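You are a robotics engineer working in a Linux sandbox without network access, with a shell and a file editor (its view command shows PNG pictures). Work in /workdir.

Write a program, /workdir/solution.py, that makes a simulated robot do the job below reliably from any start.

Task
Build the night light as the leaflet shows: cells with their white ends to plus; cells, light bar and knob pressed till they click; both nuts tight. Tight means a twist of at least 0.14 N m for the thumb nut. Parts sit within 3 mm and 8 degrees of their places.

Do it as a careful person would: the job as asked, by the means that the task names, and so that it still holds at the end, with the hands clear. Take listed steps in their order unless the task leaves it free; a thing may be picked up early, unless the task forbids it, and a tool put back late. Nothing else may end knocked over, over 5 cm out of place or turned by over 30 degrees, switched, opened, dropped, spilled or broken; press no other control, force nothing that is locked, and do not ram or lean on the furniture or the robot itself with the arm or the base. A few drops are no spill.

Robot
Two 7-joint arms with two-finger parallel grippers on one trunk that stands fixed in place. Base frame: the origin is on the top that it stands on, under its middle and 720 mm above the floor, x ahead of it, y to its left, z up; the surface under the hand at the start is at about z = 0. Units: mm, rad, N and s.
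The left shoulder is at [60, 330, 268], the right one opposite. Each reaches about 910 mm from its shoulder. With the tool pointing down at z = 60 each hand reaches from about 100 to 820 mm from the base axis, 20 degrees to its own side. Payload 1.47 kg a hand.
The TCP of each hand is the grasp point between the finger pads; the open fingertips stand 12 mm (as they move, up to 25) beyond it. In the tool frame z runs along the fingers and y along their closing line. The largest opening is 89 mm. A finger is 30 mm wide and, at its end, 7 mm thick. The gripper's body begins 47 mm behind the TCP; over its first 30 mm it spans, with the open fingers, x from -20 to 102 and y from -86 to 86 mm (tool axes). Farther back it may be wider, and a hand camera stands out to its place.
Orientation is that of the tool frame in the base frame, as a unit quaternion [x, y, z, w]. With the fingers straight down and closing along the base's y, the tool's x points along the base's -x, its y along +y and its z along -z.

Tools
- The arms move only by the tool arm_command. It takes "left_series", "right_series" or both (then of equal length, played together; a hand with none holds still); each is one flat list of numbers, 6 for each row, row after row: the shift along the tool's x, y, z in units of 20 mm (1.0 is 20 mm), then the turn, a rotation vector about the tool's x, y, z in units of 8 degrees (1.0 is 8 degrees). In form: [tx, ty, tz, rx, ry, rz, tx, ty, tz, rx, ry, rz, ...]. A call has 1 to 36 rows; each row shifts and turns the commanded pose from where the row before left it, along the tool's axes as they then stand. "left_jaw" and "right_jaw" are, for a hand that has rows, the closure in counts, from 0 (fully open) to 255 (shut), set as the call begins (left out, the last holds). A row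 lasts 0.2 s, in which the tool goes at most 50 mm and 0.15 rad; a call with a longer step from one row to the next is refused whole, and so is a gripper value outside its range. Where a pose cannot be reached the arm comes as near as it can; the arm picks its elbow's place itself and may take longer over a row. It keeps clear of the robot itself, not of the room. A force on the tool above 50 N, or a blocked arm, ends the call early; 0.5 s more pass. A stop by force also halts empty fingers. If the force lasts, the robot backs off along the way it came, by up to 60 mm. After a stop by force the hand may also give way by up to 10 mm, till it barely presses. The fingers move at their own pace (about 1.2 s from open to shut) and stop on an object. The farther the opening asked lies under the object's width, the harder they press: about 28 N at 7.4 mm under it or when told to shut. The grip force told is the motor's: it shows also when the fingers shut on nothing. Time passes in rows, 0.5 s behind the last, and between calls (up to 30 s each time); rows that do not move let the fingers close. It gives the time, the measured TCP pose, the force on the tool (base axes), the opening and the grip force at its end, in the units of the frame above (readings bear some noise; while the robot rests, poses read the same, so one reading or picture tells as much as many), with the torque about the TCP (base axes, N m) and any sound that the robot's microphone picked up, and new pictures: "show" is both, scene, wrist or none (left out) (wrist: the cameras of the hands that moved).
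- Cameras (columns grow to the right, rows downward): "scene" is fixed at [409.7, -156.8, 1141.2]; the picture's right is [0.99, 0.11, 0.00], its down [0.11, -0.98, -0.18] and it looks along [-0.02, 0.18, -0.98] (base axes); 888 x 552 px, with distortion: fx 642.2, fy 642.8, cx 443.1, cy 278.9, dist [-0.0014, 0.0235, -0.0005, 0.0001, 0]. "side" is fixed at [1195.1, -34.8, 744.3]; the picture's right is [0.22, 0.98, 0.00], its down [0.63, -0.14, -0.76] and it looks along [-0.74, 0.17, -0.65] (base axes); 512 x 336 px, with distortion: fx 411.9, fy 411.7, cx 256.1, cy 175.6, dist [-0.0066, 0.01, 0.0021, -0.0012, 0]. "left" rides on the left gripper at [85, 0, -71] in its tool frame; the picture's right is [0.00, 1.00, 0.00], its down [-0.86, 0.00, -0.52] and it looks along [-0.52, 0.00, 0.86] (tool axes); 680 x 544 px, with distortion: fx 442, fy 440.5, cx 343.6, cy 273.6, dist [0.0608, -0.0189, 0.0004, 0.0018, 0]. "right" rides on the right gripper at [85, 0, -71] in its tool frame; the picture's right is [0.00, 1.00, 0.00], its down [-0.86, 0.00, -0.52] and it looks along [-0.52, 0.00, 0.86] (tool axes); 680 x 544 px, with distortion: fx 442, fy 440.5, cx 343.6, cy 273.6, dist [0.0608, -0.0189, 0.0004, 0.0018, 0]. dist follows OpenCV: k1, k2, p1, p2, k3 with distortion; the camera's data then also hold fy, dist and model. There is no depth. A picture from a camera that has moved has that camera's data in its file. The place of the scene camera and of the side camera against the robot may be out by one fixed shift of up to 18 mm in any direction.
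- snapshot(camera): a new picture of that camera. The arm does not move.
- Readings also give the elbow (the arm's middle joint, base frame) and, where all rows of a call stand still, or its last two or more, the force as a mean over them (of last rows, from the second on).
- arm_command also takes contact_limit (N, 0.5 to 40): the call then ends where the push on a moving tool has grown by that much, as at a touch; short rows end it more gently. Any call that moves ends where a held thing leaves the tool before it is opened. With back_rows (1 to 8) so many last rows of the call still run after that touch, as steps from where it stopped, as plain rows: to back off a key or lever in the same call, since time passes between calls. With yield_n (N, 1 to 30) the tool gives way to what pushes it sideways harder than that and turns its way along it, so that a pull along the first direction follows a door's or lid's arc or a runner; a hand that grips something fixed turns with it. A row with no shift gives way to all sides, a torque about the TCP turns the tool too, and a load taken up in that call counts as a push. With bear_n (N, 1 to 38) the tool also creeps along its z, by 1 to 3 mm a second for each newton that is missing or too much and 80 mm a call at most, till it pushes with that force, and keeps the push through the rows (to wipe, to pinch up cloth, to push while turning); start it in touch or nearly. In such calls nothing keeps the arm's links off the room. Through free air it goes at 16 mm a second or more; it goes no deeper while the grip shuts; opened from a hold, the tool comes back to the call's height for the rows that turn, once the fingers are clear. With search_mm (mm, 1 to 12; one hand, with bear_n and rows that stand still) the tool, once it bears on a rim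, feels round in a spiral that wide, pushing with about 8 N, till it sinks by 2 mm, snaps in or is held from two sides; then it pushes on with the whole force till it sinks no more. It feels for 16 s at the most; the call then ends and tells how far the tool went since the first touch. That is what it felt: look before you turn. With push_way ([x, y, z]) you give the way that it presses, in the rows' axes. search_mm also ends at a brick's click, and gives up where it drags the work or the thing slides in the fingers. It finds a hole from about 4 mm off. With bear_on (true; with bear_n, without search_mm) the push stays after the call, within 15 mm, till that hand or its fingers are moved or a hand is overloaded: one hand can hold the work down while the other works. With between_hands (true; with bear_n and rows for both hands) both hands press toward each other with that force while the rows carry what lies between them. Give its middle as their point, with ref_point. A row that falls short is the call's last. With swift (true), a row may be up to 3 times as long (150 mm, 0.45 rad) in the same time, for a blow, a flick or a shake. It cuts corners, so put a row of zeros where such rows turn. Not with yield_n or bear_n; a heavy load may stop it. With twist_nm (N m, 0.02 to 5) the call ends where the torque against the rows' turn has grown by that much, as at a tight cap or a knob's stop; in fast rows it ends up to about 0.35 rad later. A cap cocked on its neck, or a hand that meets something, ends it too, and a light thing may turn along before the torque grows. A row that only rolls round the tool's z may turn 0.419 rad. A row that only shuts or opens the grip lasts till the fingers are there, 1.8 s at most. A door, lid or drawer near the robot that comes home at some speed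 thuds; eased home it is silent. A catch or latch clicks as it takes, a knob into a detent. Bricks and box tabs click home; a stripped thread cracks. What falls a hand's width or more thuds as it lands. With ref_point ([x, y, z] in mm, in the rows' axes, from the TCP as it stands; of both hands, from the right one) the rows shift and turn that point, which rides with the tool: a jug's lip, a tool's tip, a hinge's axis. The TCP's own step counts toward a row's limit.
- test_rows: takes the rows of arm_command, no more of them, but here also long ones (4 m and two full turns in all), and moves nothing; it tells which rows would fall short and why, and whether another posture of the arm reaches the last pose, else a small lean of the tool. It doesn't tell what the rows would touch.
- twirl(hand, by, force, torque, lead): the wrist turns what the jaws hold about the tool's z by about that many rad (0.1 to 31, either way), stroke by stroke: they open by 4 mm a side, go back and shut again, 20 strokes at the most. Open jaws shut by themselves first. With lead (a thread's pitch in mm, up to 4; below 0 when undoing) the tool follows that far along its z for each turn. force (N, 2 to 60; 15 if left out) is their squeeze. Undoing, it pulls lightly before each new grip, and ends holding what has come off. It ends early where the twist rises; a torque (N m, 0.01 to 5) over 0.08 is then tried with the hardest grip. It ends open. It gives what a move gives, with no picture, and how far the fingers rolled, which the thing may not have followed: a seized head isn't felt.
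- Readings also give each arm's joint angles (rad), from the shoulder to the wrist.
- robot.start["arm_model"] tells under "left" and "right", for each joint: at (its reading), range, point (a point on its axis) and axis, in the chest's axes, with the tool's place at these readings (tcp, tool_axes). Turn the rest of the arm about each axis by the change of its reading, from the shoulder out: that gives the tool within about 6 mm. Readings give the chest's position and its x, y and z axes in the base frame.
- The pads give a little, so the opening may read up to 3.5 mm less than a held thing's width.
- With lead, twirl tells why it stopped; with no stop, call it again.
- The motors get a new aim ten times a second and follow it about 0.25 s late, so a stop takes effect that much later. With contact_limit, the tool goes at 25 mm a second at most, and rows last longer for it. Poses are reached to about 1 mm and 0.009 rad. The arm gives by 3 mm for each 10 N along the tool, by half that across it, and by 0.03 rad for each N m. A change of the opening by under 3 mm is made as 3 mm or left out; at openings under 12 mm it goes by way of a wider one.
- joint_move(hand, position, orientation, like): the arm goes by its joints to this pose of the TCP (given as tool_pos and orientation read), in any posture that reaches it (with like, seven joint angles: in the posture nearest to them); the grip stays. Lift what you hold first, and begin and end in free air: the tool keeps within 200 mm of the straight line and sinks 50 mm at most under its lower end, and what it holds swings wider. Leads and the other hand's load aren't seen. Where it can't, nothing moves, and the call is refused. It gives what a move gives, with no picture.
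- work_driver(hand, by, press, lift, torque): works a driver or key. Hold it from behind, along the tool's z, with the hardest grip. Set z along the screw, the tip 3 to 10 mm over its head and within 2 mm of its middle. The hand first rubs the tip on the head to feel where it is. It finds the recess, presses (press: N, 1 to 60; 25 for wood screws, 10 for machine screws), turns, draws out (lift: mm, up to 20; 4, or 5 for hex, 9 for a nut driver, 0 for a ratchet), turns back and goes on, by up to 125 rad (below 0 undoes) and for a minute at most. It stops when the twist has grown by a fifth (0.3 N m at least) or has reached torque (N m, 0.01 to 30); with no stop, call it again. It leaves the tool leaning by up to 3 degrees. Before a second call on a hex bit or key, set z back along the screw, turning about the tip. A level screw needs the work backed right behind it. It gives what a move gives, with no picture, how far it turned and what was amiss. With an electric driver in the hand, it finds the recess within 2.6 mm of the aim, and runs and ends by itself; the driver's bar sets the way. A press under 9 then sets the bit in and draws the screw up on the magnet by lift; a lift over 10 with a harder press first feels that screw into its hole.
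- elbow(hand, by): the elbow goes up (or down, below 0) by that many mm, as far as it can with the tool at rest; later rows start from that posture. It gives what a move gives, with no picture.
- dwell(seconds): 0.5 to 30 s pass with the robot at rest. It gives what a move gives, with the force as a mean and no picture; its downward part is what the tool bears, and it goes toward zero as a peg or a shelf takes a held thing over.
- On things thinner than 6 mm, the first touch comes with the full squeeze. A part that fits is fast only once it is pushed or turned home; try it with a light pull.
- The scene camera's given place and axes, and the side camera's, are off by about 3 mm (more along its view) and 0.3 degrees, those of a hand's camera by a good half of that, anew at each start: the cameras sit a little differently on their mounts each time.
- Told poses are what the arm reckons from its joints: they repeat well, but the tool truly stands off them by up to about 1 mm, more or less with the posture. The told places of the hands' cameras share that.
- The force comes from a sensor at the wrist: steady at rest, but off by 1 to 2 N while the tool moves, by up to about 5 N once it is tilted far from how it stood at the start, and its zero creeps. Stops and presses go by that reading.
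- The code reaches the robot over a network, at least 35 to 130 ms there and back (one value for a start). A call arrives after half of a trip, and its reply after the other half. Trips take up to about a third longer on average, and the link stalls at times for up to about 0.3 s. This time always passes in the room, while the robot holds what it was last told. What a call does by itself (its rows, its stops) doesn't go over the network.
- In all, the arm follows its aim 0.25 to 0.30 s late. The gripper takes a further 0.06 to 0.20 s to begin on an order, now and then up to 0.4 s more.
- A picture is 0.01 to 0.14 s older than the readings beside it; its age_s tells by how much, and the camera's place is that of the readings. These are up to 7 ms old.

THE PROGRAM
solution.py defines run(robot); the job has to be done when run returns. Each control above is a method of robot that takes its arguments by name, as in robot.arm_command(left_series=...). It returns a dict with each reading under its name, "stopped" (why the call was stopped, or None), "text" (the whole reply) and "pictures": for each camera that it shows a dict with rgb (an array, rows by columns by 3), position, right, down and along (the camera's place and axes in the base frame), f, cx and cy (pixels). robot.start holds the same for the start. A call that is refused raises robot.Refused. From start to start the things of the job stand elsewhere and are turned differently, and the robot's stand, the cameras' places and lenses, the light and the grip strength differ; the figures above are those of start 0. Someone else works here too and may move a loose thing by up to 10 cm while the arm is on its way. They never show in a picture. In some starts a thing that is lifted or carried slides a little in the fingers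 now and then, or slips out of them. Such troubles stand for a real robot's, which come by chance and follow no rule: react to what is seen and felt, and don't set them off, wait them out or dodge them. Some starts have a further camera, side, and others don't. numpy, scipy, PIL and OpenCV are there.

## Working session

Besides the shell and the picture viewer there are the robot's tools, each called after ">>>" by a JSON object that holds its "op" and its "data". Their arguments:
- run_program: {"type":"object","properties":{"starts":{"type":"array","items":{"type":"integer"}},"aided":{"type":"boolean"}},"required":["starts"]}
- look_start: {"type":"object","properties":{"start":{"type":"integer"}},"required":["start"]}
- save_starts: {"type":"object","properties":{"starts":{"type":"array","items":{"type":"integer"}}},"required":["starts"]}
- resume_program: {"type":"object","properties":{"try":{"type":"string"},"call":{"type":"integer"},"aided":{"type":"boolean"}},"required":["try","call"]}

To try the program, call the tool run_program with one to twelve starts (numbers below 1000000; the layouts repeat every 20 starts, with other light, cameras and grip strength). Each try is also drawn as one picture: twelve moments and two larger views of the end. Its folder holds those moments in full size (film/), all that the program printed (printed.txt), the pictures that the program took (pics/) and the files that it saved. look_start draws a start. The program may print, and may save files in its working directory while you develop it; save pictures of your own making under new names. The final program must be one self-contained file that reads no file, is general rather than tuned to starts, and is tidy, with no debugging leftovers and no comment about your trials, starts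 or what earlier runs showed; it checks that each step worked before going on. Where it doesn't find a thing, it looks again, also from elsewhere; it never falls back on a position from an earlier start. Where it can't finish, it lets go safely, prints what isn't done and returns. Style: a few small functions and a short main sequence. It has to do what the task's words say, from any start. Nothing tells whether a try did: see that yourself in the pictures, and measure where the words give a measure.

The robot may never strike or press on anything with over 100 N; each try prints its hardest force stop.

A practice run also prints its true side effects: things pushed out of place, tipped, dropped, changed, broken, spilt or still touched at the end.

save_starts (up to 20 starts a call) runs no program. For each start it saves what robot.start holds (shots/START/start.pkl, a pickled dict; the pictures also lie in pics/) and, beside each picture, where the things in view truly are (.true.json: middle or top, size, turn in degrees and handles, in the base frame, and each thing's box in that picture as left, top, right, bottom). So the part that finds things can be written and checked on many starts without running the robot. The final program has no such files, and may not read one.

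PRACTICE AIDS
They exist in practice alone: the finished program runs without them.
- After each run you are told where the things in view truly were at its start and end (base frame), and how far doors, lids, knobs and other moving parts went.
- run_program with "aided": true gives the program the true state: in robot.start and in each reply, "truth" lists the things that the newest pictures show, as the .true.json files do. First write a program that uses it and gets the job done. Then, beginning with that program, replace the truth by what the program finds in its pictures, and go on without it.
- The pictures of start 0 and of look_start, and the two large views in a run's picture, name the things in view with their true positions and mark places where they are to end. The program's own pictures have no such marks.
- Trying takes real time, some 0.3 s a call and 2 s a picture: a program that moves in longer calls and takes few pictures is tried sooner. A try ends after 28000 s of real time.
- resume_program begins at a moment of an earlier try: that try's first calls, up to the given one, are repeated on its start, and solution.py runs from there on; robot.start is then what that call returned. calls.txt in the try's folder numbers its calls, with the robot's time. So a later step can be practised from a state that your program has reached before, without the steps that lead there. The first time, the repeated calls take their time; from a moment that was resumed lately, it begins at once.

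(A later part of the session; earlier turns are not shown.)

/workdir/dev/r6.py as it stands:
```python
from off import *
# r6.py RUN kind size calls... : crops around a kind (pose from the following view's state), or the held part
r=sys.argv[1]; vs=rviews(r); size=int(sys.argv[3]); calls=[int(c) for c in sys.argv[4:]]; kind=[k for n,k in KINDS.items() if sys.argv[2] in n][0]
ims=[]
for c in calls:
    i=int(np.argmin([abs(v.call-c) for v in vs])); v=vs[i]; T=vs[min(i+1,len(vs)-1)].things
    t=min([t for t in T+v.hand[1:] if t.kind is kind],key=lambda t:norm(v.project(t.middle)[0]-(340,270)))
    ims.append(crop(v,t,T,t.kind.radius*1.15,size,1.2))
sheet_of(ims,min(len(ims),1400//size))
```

View /workdir/v/a.png

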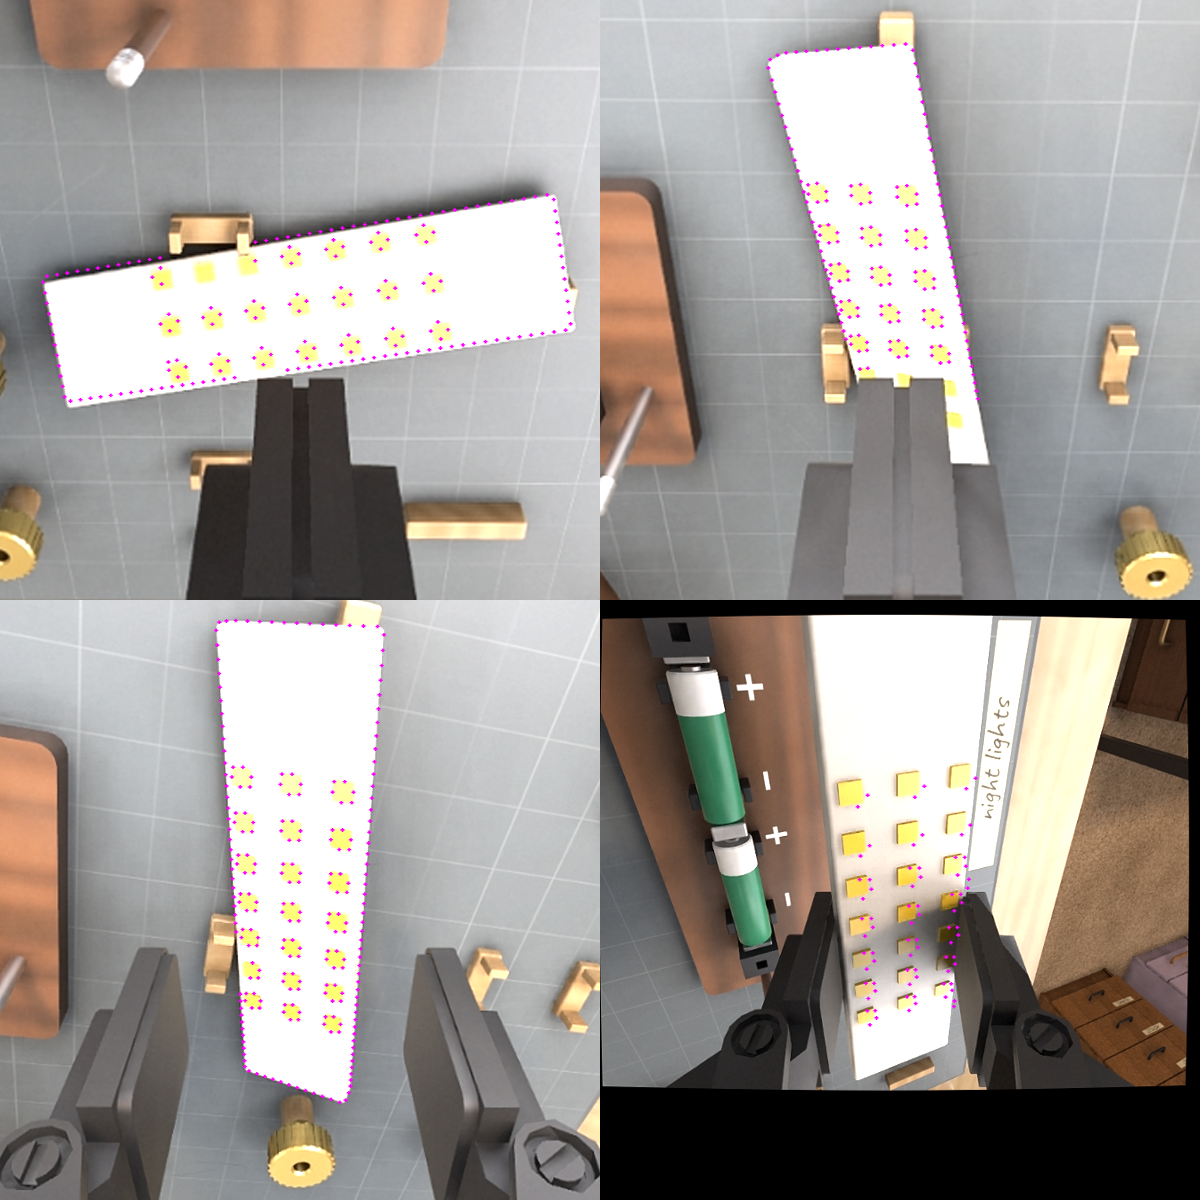

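```bash
cd /workdir && awk '/DONE cover/{f=1} f' runs/014_start56/log.txt | grep "roll\|push\|twist" | cut -c1-150 | head -24; grep -n "sun" runs/014_start59/log.txt | cut -c1-190 | head -12;  awk '/DONE mountain/{f=1} f' runs/014_start59/log.txt | grep "held" | cut -c1-190 | head -3;  awk '/DONE mountain/{f=1} f' runs/014_start56/log.txt | grep "held\|sun" | cut -c1-190 | head -12
```

```text
#215 378s    push 4 l [398.4 -24.3 95.8] gap 20.7 F [1.0 -1.7 2.9] Mz -0.01
#227 397s    roll -2.00 False yaw 1.19 j1 1.0 j7 1.94 links 45 l [398.0 -23.2 91.0] gap 33.2 F [0.2 0.0 0.5] Mz -0.01
#229 400s    push 6 l [397.7 -23.0 90.9] gap 21.2 F [2.0 -0.9 4.2] Mz -0.03
#230 402s    push 14 l [397.7 -23.0 90.8] gap 21.2 F [-1.7 1.5 13.6] Mz -0.03
#231 414s    roll 4.00 False yaw -2.80 j1 0.5 j7 -1.91 links 45 l [397.6 -22.6 88.7] gap 20.7 F [-0.8 -0.5 9.5] Mz 0.02
#232 415s    push 0 l [397.3 -22.1 88.7] gap 20.7 F [0.8 -1.9 2.3] Mz -0.03
#234 419s    roll -3.91 False yaw 1.10 j1 1.0 j7 1.85 links 45 l [397.2 -21.8 87.7] gap 32.0 F [0.1 0.0 0.1] Mz -0.01
#236 422s    push 6 l [396.9 -22.1 87.9] gap 21.6 F [0.6 -0.4 5.4] Mz -0.01
#237 423s    push 14 l [396.8 -22.0 87.7] gap 21.6 F [0.0 0.7 13.2] Mz -0.04
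#238 436s    roll 4.00 False yaw -2.90 j1 0.5 j7 -1.99 links 45 l [396.9 -21.7 85.6] gap 20.7 F [-0.1 0.0 9.8] Mz 0.02
#239 438s    push 0 l [396.4 -21.1 85.5] gap 20.7 F [1.2 0.3 0.7] Mz -0.01
#241 442s    roll -3.99 False yaw 1.10 j1 0.9 j7 1.87 links 45 l [396.7 -21.3 85.4] gap 32.0 F [0.1 0.1 0.2] Mz -0.01
#243 444s    push 6 l [396.6 -21.3 85.2] gap 21.6 F [0.4 -0.9 5.1] Mz 0.0
#244 446s    push 14 l [396.7 -21.3 85.1] gap 21.6 F [-1.4 2.2 14.2] Mz -0.02
#245 456s    roll 4.00 False yaw -2.91 j1 0.4 j7 -1.98 links 45 l [396.5 -21.3 83.3] gap 21.2 F [1.5 -1.7 9.1] Mz 0.01
#246 458s    push 0 l [396.6 -21.4 83.3] gap 21.2 F [-0.2 0.4 2.8] Mz -0.03
#248 462s    roll -3.98 False yaw 1.07 j1 0.9 j7 1.84 links 45 l [396.7 -21.4 82.8] gap 32.0 F [0.0 0.0 -0.1] Mz -0.01
#250 465s    push 6 l [396.7 -21.4 83.1] gap 21.6 F [-0.2 0.9 5.6] Mz -0.01
#251 466s    push 14 l [396.7 -21.3 83.1] gap 21.6 F [0.2 -0.4 12.7] Mz 0.01
#252 467s    roll 4.00 True yaw 1.07 j1 0.9 j7 1.84 links 45 l [396.4 -21.1 83.1] gap 21.6 F [0.1 -0.1 1.3] Mz -0.03
#253 469s    push 14 l [396.4 -21.1 83.1] gap 21.6 F [-0.8 -0.4 11.8] Mz 0.0
#254 471s    push 22 l [396.4 -21.1 83.0] gap 21.6 F [-1.3 0.7 21.4] Mz -0.01
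#255 472s    roll 0.80 True yaw 1.05 j1 0.9 j7 1.82 links 45 l [395.7 -20.5 83.1] gap 21.6 F [-0.5 0.7 1.5] Mz -0.06
#256 473s    push 0 l [395.9 -20.7 83.2] gap 21.6 F [-1.1 1.0 0.7] Mz -0.02
15:#14 29s search sun panel 0.91 [408.6 303.7 67.9] yaw 90.0 lean 1.4 | d [0.6 -1.3 -0.1] yaw 90 tilt 1
509:#531 925s   refit sun panel n2 0.69 [410.8 302.8 67.8] yaw 89.2 lean 1.6 | d [0.8 -2.2 -0.2] yaw 90 tilt 0
510:#531 925s seat? sun panel inf miss [-63.4 208.9 -39.0]
511:#531 925s plan sun panel direct 0.6 left gap 17 grip [-0.0 -0.0 115.9] z [0.00 0.00 -1.00] tool z [0.03 -0.00 -1.00]
512:#531 925s plan sun panel detour 0.4 left gap 17 grip [-0.0 -0.0 115.9] z [0.00 0.00 -1.00] tool z [0.03 -0.00 -1.00]
516:#542 945s picked sun panel last look 0.74 [411.0 302.7 67.8] yaw 88.9 lean 1.5 in tool [-0.3 0.0 57.1] gap 4.1 F [-0.2 -0.1 -0.7]
611:#631 1066s !!! TROUBLE the sun panel does not go in
624:#645 1086s   refit sun panel n2 0.23 [413.8 301.9 87.8] yaw 90.0 lean 2.1 | d [90.8 -4.1 76.8] yaw 89 tilt 99
625:#645 1086s search sun panel 0.18 [361.6 291.3 68.0] yaw 64.4 lean 0.1 | d [38.6 -14.7 57.0] yaw 89 tilt 99
632:#662 1114s search sun panel 0.31 [315.3 309.9 58.0] yaw 15.7 lean 0.0 | d [-7.7 3.9 47.0] yaw 89 tilt 99
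639:#675 1136s search sun panel 0.32 [322.0 260.8 58.0] yaw 178.4 lean 0.1 | d [-1.0 -45.2 47.0] yaw 89 tilt 99
646:#690 1161s search sun panel 0.26 [324.0 261.0 58.0] yaw -2.0 lean 0.1 | d [1.0 -45.0 47.0] yaw 89 tilt 99
#544 949s   held 0.79 in tool [-0.8 -0.1 57.1] turn [-0.2 0.2 -0.0] [429.3 95.5 146.0] yaw 89.6 lean 0.1 | d [-0.7 -2.5 4.0] yaw 90 tilt 1
#546 950s   held 0.84 in tool [-1.2 0.0 57.1] turn [-0.3 0.2 -0.1] [477.2 94.7 127.9] yaw 89.0 lean 0.1 | d [-0.8 -1.3 3.9] yaw 89 tilt 1
#559 968s   held 0.87 in tool [-0.9 0.1 57.4] turn [-0.3 0.2 -0.1] [476.1 95.0 127.7] yaw 88.2 lean 0.1 | d [-0.9 -2.0 3.7] yaw 88 tilt 1
#852 1430s   refit sun panel n2 0.89 [540.3 244.1 68.1] yaw 45.1 lean 0.1 | d [-0.7 0.1 0.1] yaw 45 tilt 0
#852 1430s seat? sun panel inf miss [104.9 190.1 -39.4]
#852 1430s plan sun panel direct 0.5 left gap 17 grip [0.0 0.0 115.9] z [0.00 -0.00 -1.00] tool z [-0.00 0.00 -1.00]
#852 1430s plan sun panel detour 0.2 left gap 17 grip [0.0 0.0 115.9] z [0.00 -0.00 -1.00] tool z [-0.00 0.00 -1.00]
#863 1446s picked sun panel last look 0.89 [540.6 244.4 68.1] yaw 45.1 lean 0.1 in tool [-0.3 0.0 57.7] gap 4.1 F [-0.3 0.0 -0.5]
#865 1448s   held 0.87 in tool [-0.1 -0.2 57.5] turn [-0.1 -0.2 -0.0] [403.3 86.0 145.9] yaw 45.4 lean 0.7 | d [0.3 -0.0 -0.1] yaw 45 tilt 1
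#867 1450s   held 0.86 in tool [0.1 -0.2 57.2] turn [-0.1 -0.4 -0.0] [436.3 52.8 128.8] yaw 46.0 lean 0.7 | d [0.3 0.8 -0.2] yaw 46 tilt 0
#875 1462s   refit sun panel n2 0.82 [436.4 51.5 108.0] yaw 45.6 lean 0.4 | d [-0.6 0.5 -0.0] yaw 45 tilt 0
#875 1462s seat? sun panel 0.4 miss [0.6 -2.1 0.4]
#875 1462s === DONE sun panel
```

```bash
cd /workdir && python dev/r6.py 014_start59 "sun" 460 528 531 534 544 546 559; grep -n "" runs/014_start59/log.txt | sed -n 503,540p | cut -c1-170
```

```text
503:#527 915s   refit mountain panel n2 0.87 [491.7 94.7 92.0] yaw 87.9 lean 0.3 | d [-0.3 0.7 1.0] yaw 88 tilt 0
504:#527 915s seat? mountain panel 1.6 miss [2.3 0.9 1.6]
505:#527 915s === DONE mountain panel
506:#528 919s    go l [409 275 186] q [0.2 -0.3 -0.0 2.5 0.0 1.0 -1.4] links 45
507:#530 924s    go l [394 329 186] q [0.2 -0.4 -0.2 2.6 -0.1 1.0 2.2] links 45
508:#531 925s   refit board n2 0.69 [488.8 99.8 11.6] yaw 89.9 lean 0.0 | d [-1.2 -0.2 -2.4] yaw 90 tilt 0
509:#531 925s   refit sun panel n2 0.69 [410.8 302.8 67.8] yaw 89.2 lean 1.6 | d [0.8 -2.2 -0.2] yaw 90 tilt 0
510:#531 925s seat? sun panel inf miss [-63.4 208.9 -39.0]
511:#531 925s plan sun panel direct 0.6 left gap 17 grip [-0.0 -0.0 115.9] z [0.00 0.00 -1.00] tool z [0.03 -0.00 -1.00]
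512:#531 925s plan sun panel detour 0.4 left gap 17 grip [-0.0 -0.0 115.9] z [0.00 0.00 -1.00] tool z [0.03 -0.00 -1.00]
513:#533 932s    go l [408 303 171] q [0.1 -0.4 -0.0 2.6 -0.0 0.9 -1.5] links 41
514:#538 937s    reach err [0.8 0.1 -0.0] l [409.5 303.0 151.6] gap 16.8 F [0.0 0.0 0.0] Mz 0.01
515:#539 940s    touch False l [409.2 302.9 124.9] gap 16.8 F [-0.3 0.1 0.1] Mz 0.0
516:#542 945s picked sun panel last look 0.74 [411.0 302.7 67.8] yaw 88.9 lean 1.5 in tool [-0.3 0.0 57.1] gap 4.1 F [-0.2 -0.1 -0.7]
517:#543 947s    go l [429 94 203] q [0.5 -0.1 0.0 2.2 0.0 1.0 -1.0] links 45
518:#544 949s   held 0.79 in tool [-0.8 -0.1 57.1] turn [-0.2 0.2 -0.0] [429.3 95.5 146.0] yaw 89.6 lean 0.1 | d [-0.7 -2.5 4.0] yaw 90 tilt 1
519:#544 949s   refit cover n1 0.50 [492.8 94.8 37.9] yaw 88.8 lean 0.4 | d [0.8 -0.2 -1.1] yaw 88 tilt 0
520:#545 950s    go l [477 94 185] q [0.5 0.1 0.0 2.1 0.0 1.0 -1.1] links 45
521:#546 950s   held 0.84 in tool [-1.2 0.0 57.1] turn [-0.3 0.2 -0.1] [477.2 94.7 127.9] yaw 89.0 lean 0.1 | d [-0.8 -1.3 3.9] yaw 89 tilt 1
522:#546 950s   refit cover n2 0.53 [491.9 94.9 37.7] yaw 88.2 lean 0.3 | d [-0.1 -0.1 -1.3] yaw 88 tilt 0
523:#550 955s    reach err [0.3 -0.7 2.3] l [476.8 93.3 177.0] gap 4.1 F [0.0 0.0 0.0] Mz 0.02
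524:#551 956s     >> stopped in row 3 (left hand): the force on the tool changed by as much as was asked; the commanded pose now lies on the row's line, as far along as t
525:#551 956s    touch True l [477.2 92.9 176.8] gap 4.1 F [-0.4 1.2 -9.7] Mz 0.01
526:#552 958s    push 4 l [476.1 92.8 176.6] gap 4.1 F [-0.7 -0.1 1.5] Mz -0.01
527:#553 959s     >> stopped in row 3 (left hand): the force on the tool changed by as much as was asked; the commanded pose now lies on the row's line, as far along as t
528:#553 959s    touch True l [476.4 93.0 176.5] gap 4.1 F [-0.5 1.1 -9.6] Mz 0.02
529:#554 962s    push 4 l [475.7 92.6 176.3] gap 4.1 F [-1.1 0.1 1.3] Mz 0.02
530:#555 963s     >> stopped in row 3 (left hand): the force on the tool changed by as much as was asked; the commanded pose now lies on the row's line, as far along as t
531:#555 963s    touch True l [476.0 92.9 176.3] gap 4.1 F [-0.4 1.4 -9.8] Mz 0.02
532:#556 965s    push 4 l [475.8 92.5 176.1] gap 4.1 F [-2.0 -0.3 3.1] Mz 0.03
533:#558 967s    go l [476 94 185] q [0.5 0.1 0.0 2.1 -0.0 1.0 -1.1] links 45
534:#559 968s   held 0.87 in tool [-0.9 0.1 57.4] turn [-0.3 0.2 -0.1] [476.1 95.0 127.7] yaw 88.2 lean 0.1 | d [-0.9 -2.0 3.7] yaw 88 tilt 1
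535:#559 968s   refit cover n2 0.55 [492.0 95.0 37.5] yaw 88.2 lean 0.2 | d [0.0 0.0 -1.5] yaw 88 tilt 0
536:#560 969s    reach err [0.4 0.1 1.8] l [477.2 93.5 176.6] gap 4.1 F [0.0 0.0 0.0] Mz 0.04
537:#561 970s     >> stopped in row 3 (left hand): the force on the tool changed by as much as was asked; the commanded pose now lies on the row's line, as far along as t
538:#561 970s    touch True l [477.4 93.3 176.5] gap 4.1 F [0.4 -0.4 -2.8] Mz 0.01
539:#562 972s    push 4 l [476.7 93.6 176.5] gap 4.1 F [0.4 -0.4 2.5] Mz 0.01
540:#563 973s     >> stopped in row 3 (left hand): the force on the tool changed by as much as was asked; the commanded pose now lies on the row's line, as far along as tTraceback (most recent call last):
  File "/workdir/dev/r6.py", line 7, in <module>
    t=min([t for t in T+v.hand[1:] if t.kind is kind],key=lambda t:norm(v.project(t.middle)[0]-(340,270)))
ValueError: min() iterable argument is empty
```

View /workdir/v/a.png

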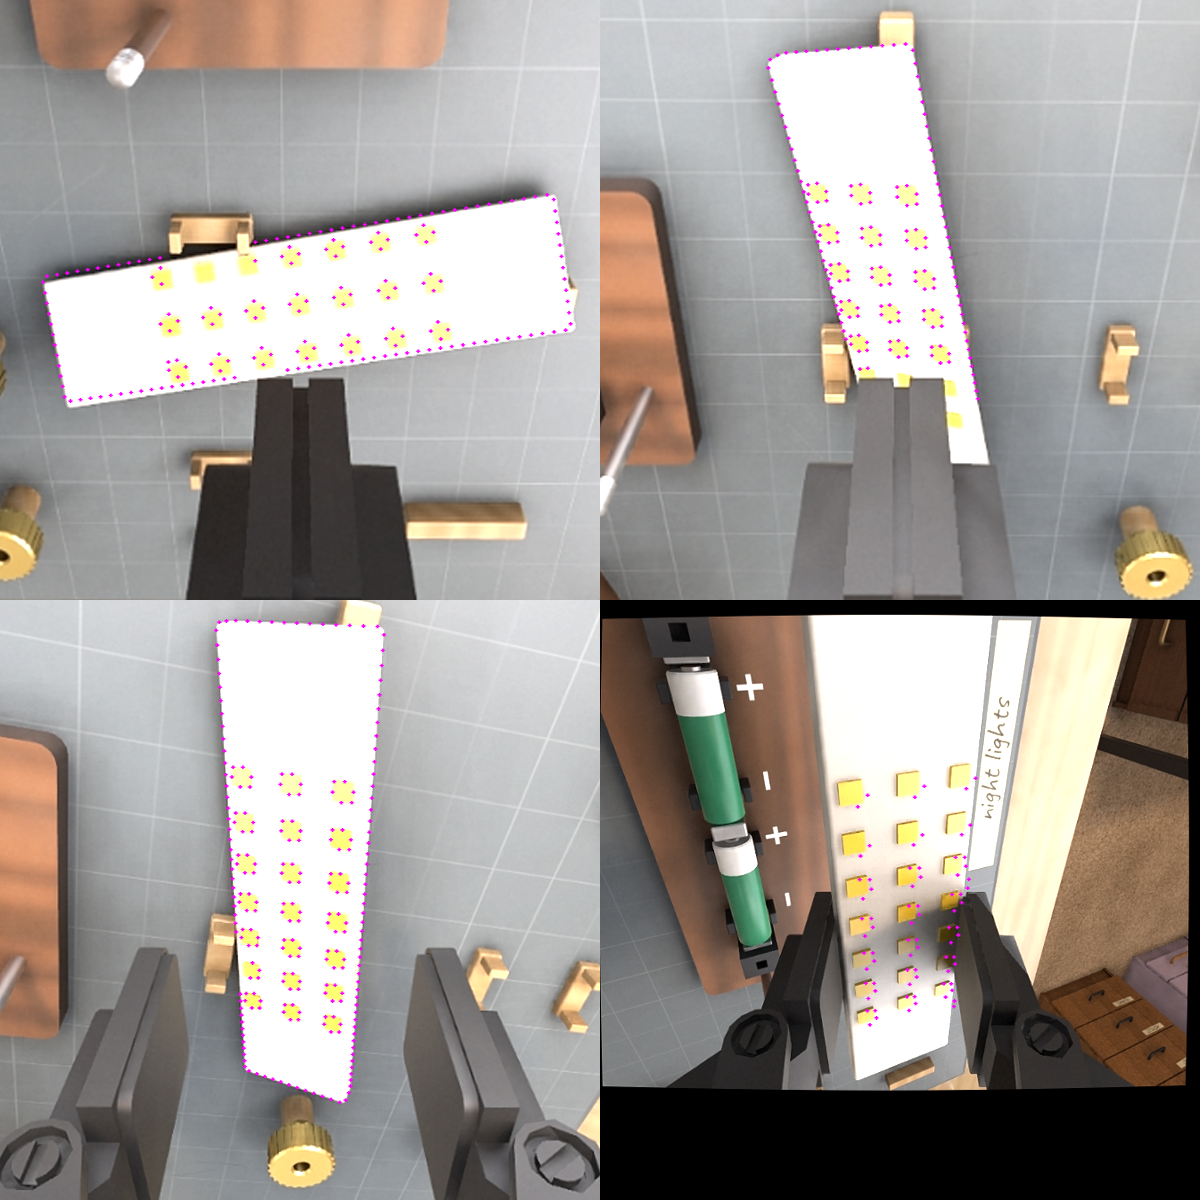

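```bash
cd /workdir && sed -i 's/t=min(\[t for t in T+v.hand\[1:\] if t.kind is kind\]/t=min([t for t in T+v.hand[1:] if t.kind is kind] or [t for t in v.things if t.kind is kind]/' dev/r6.py && python dev/r6.py 014_start59 "sun" 460 529 531 534 544 546 559
```

```text
(no output)
```

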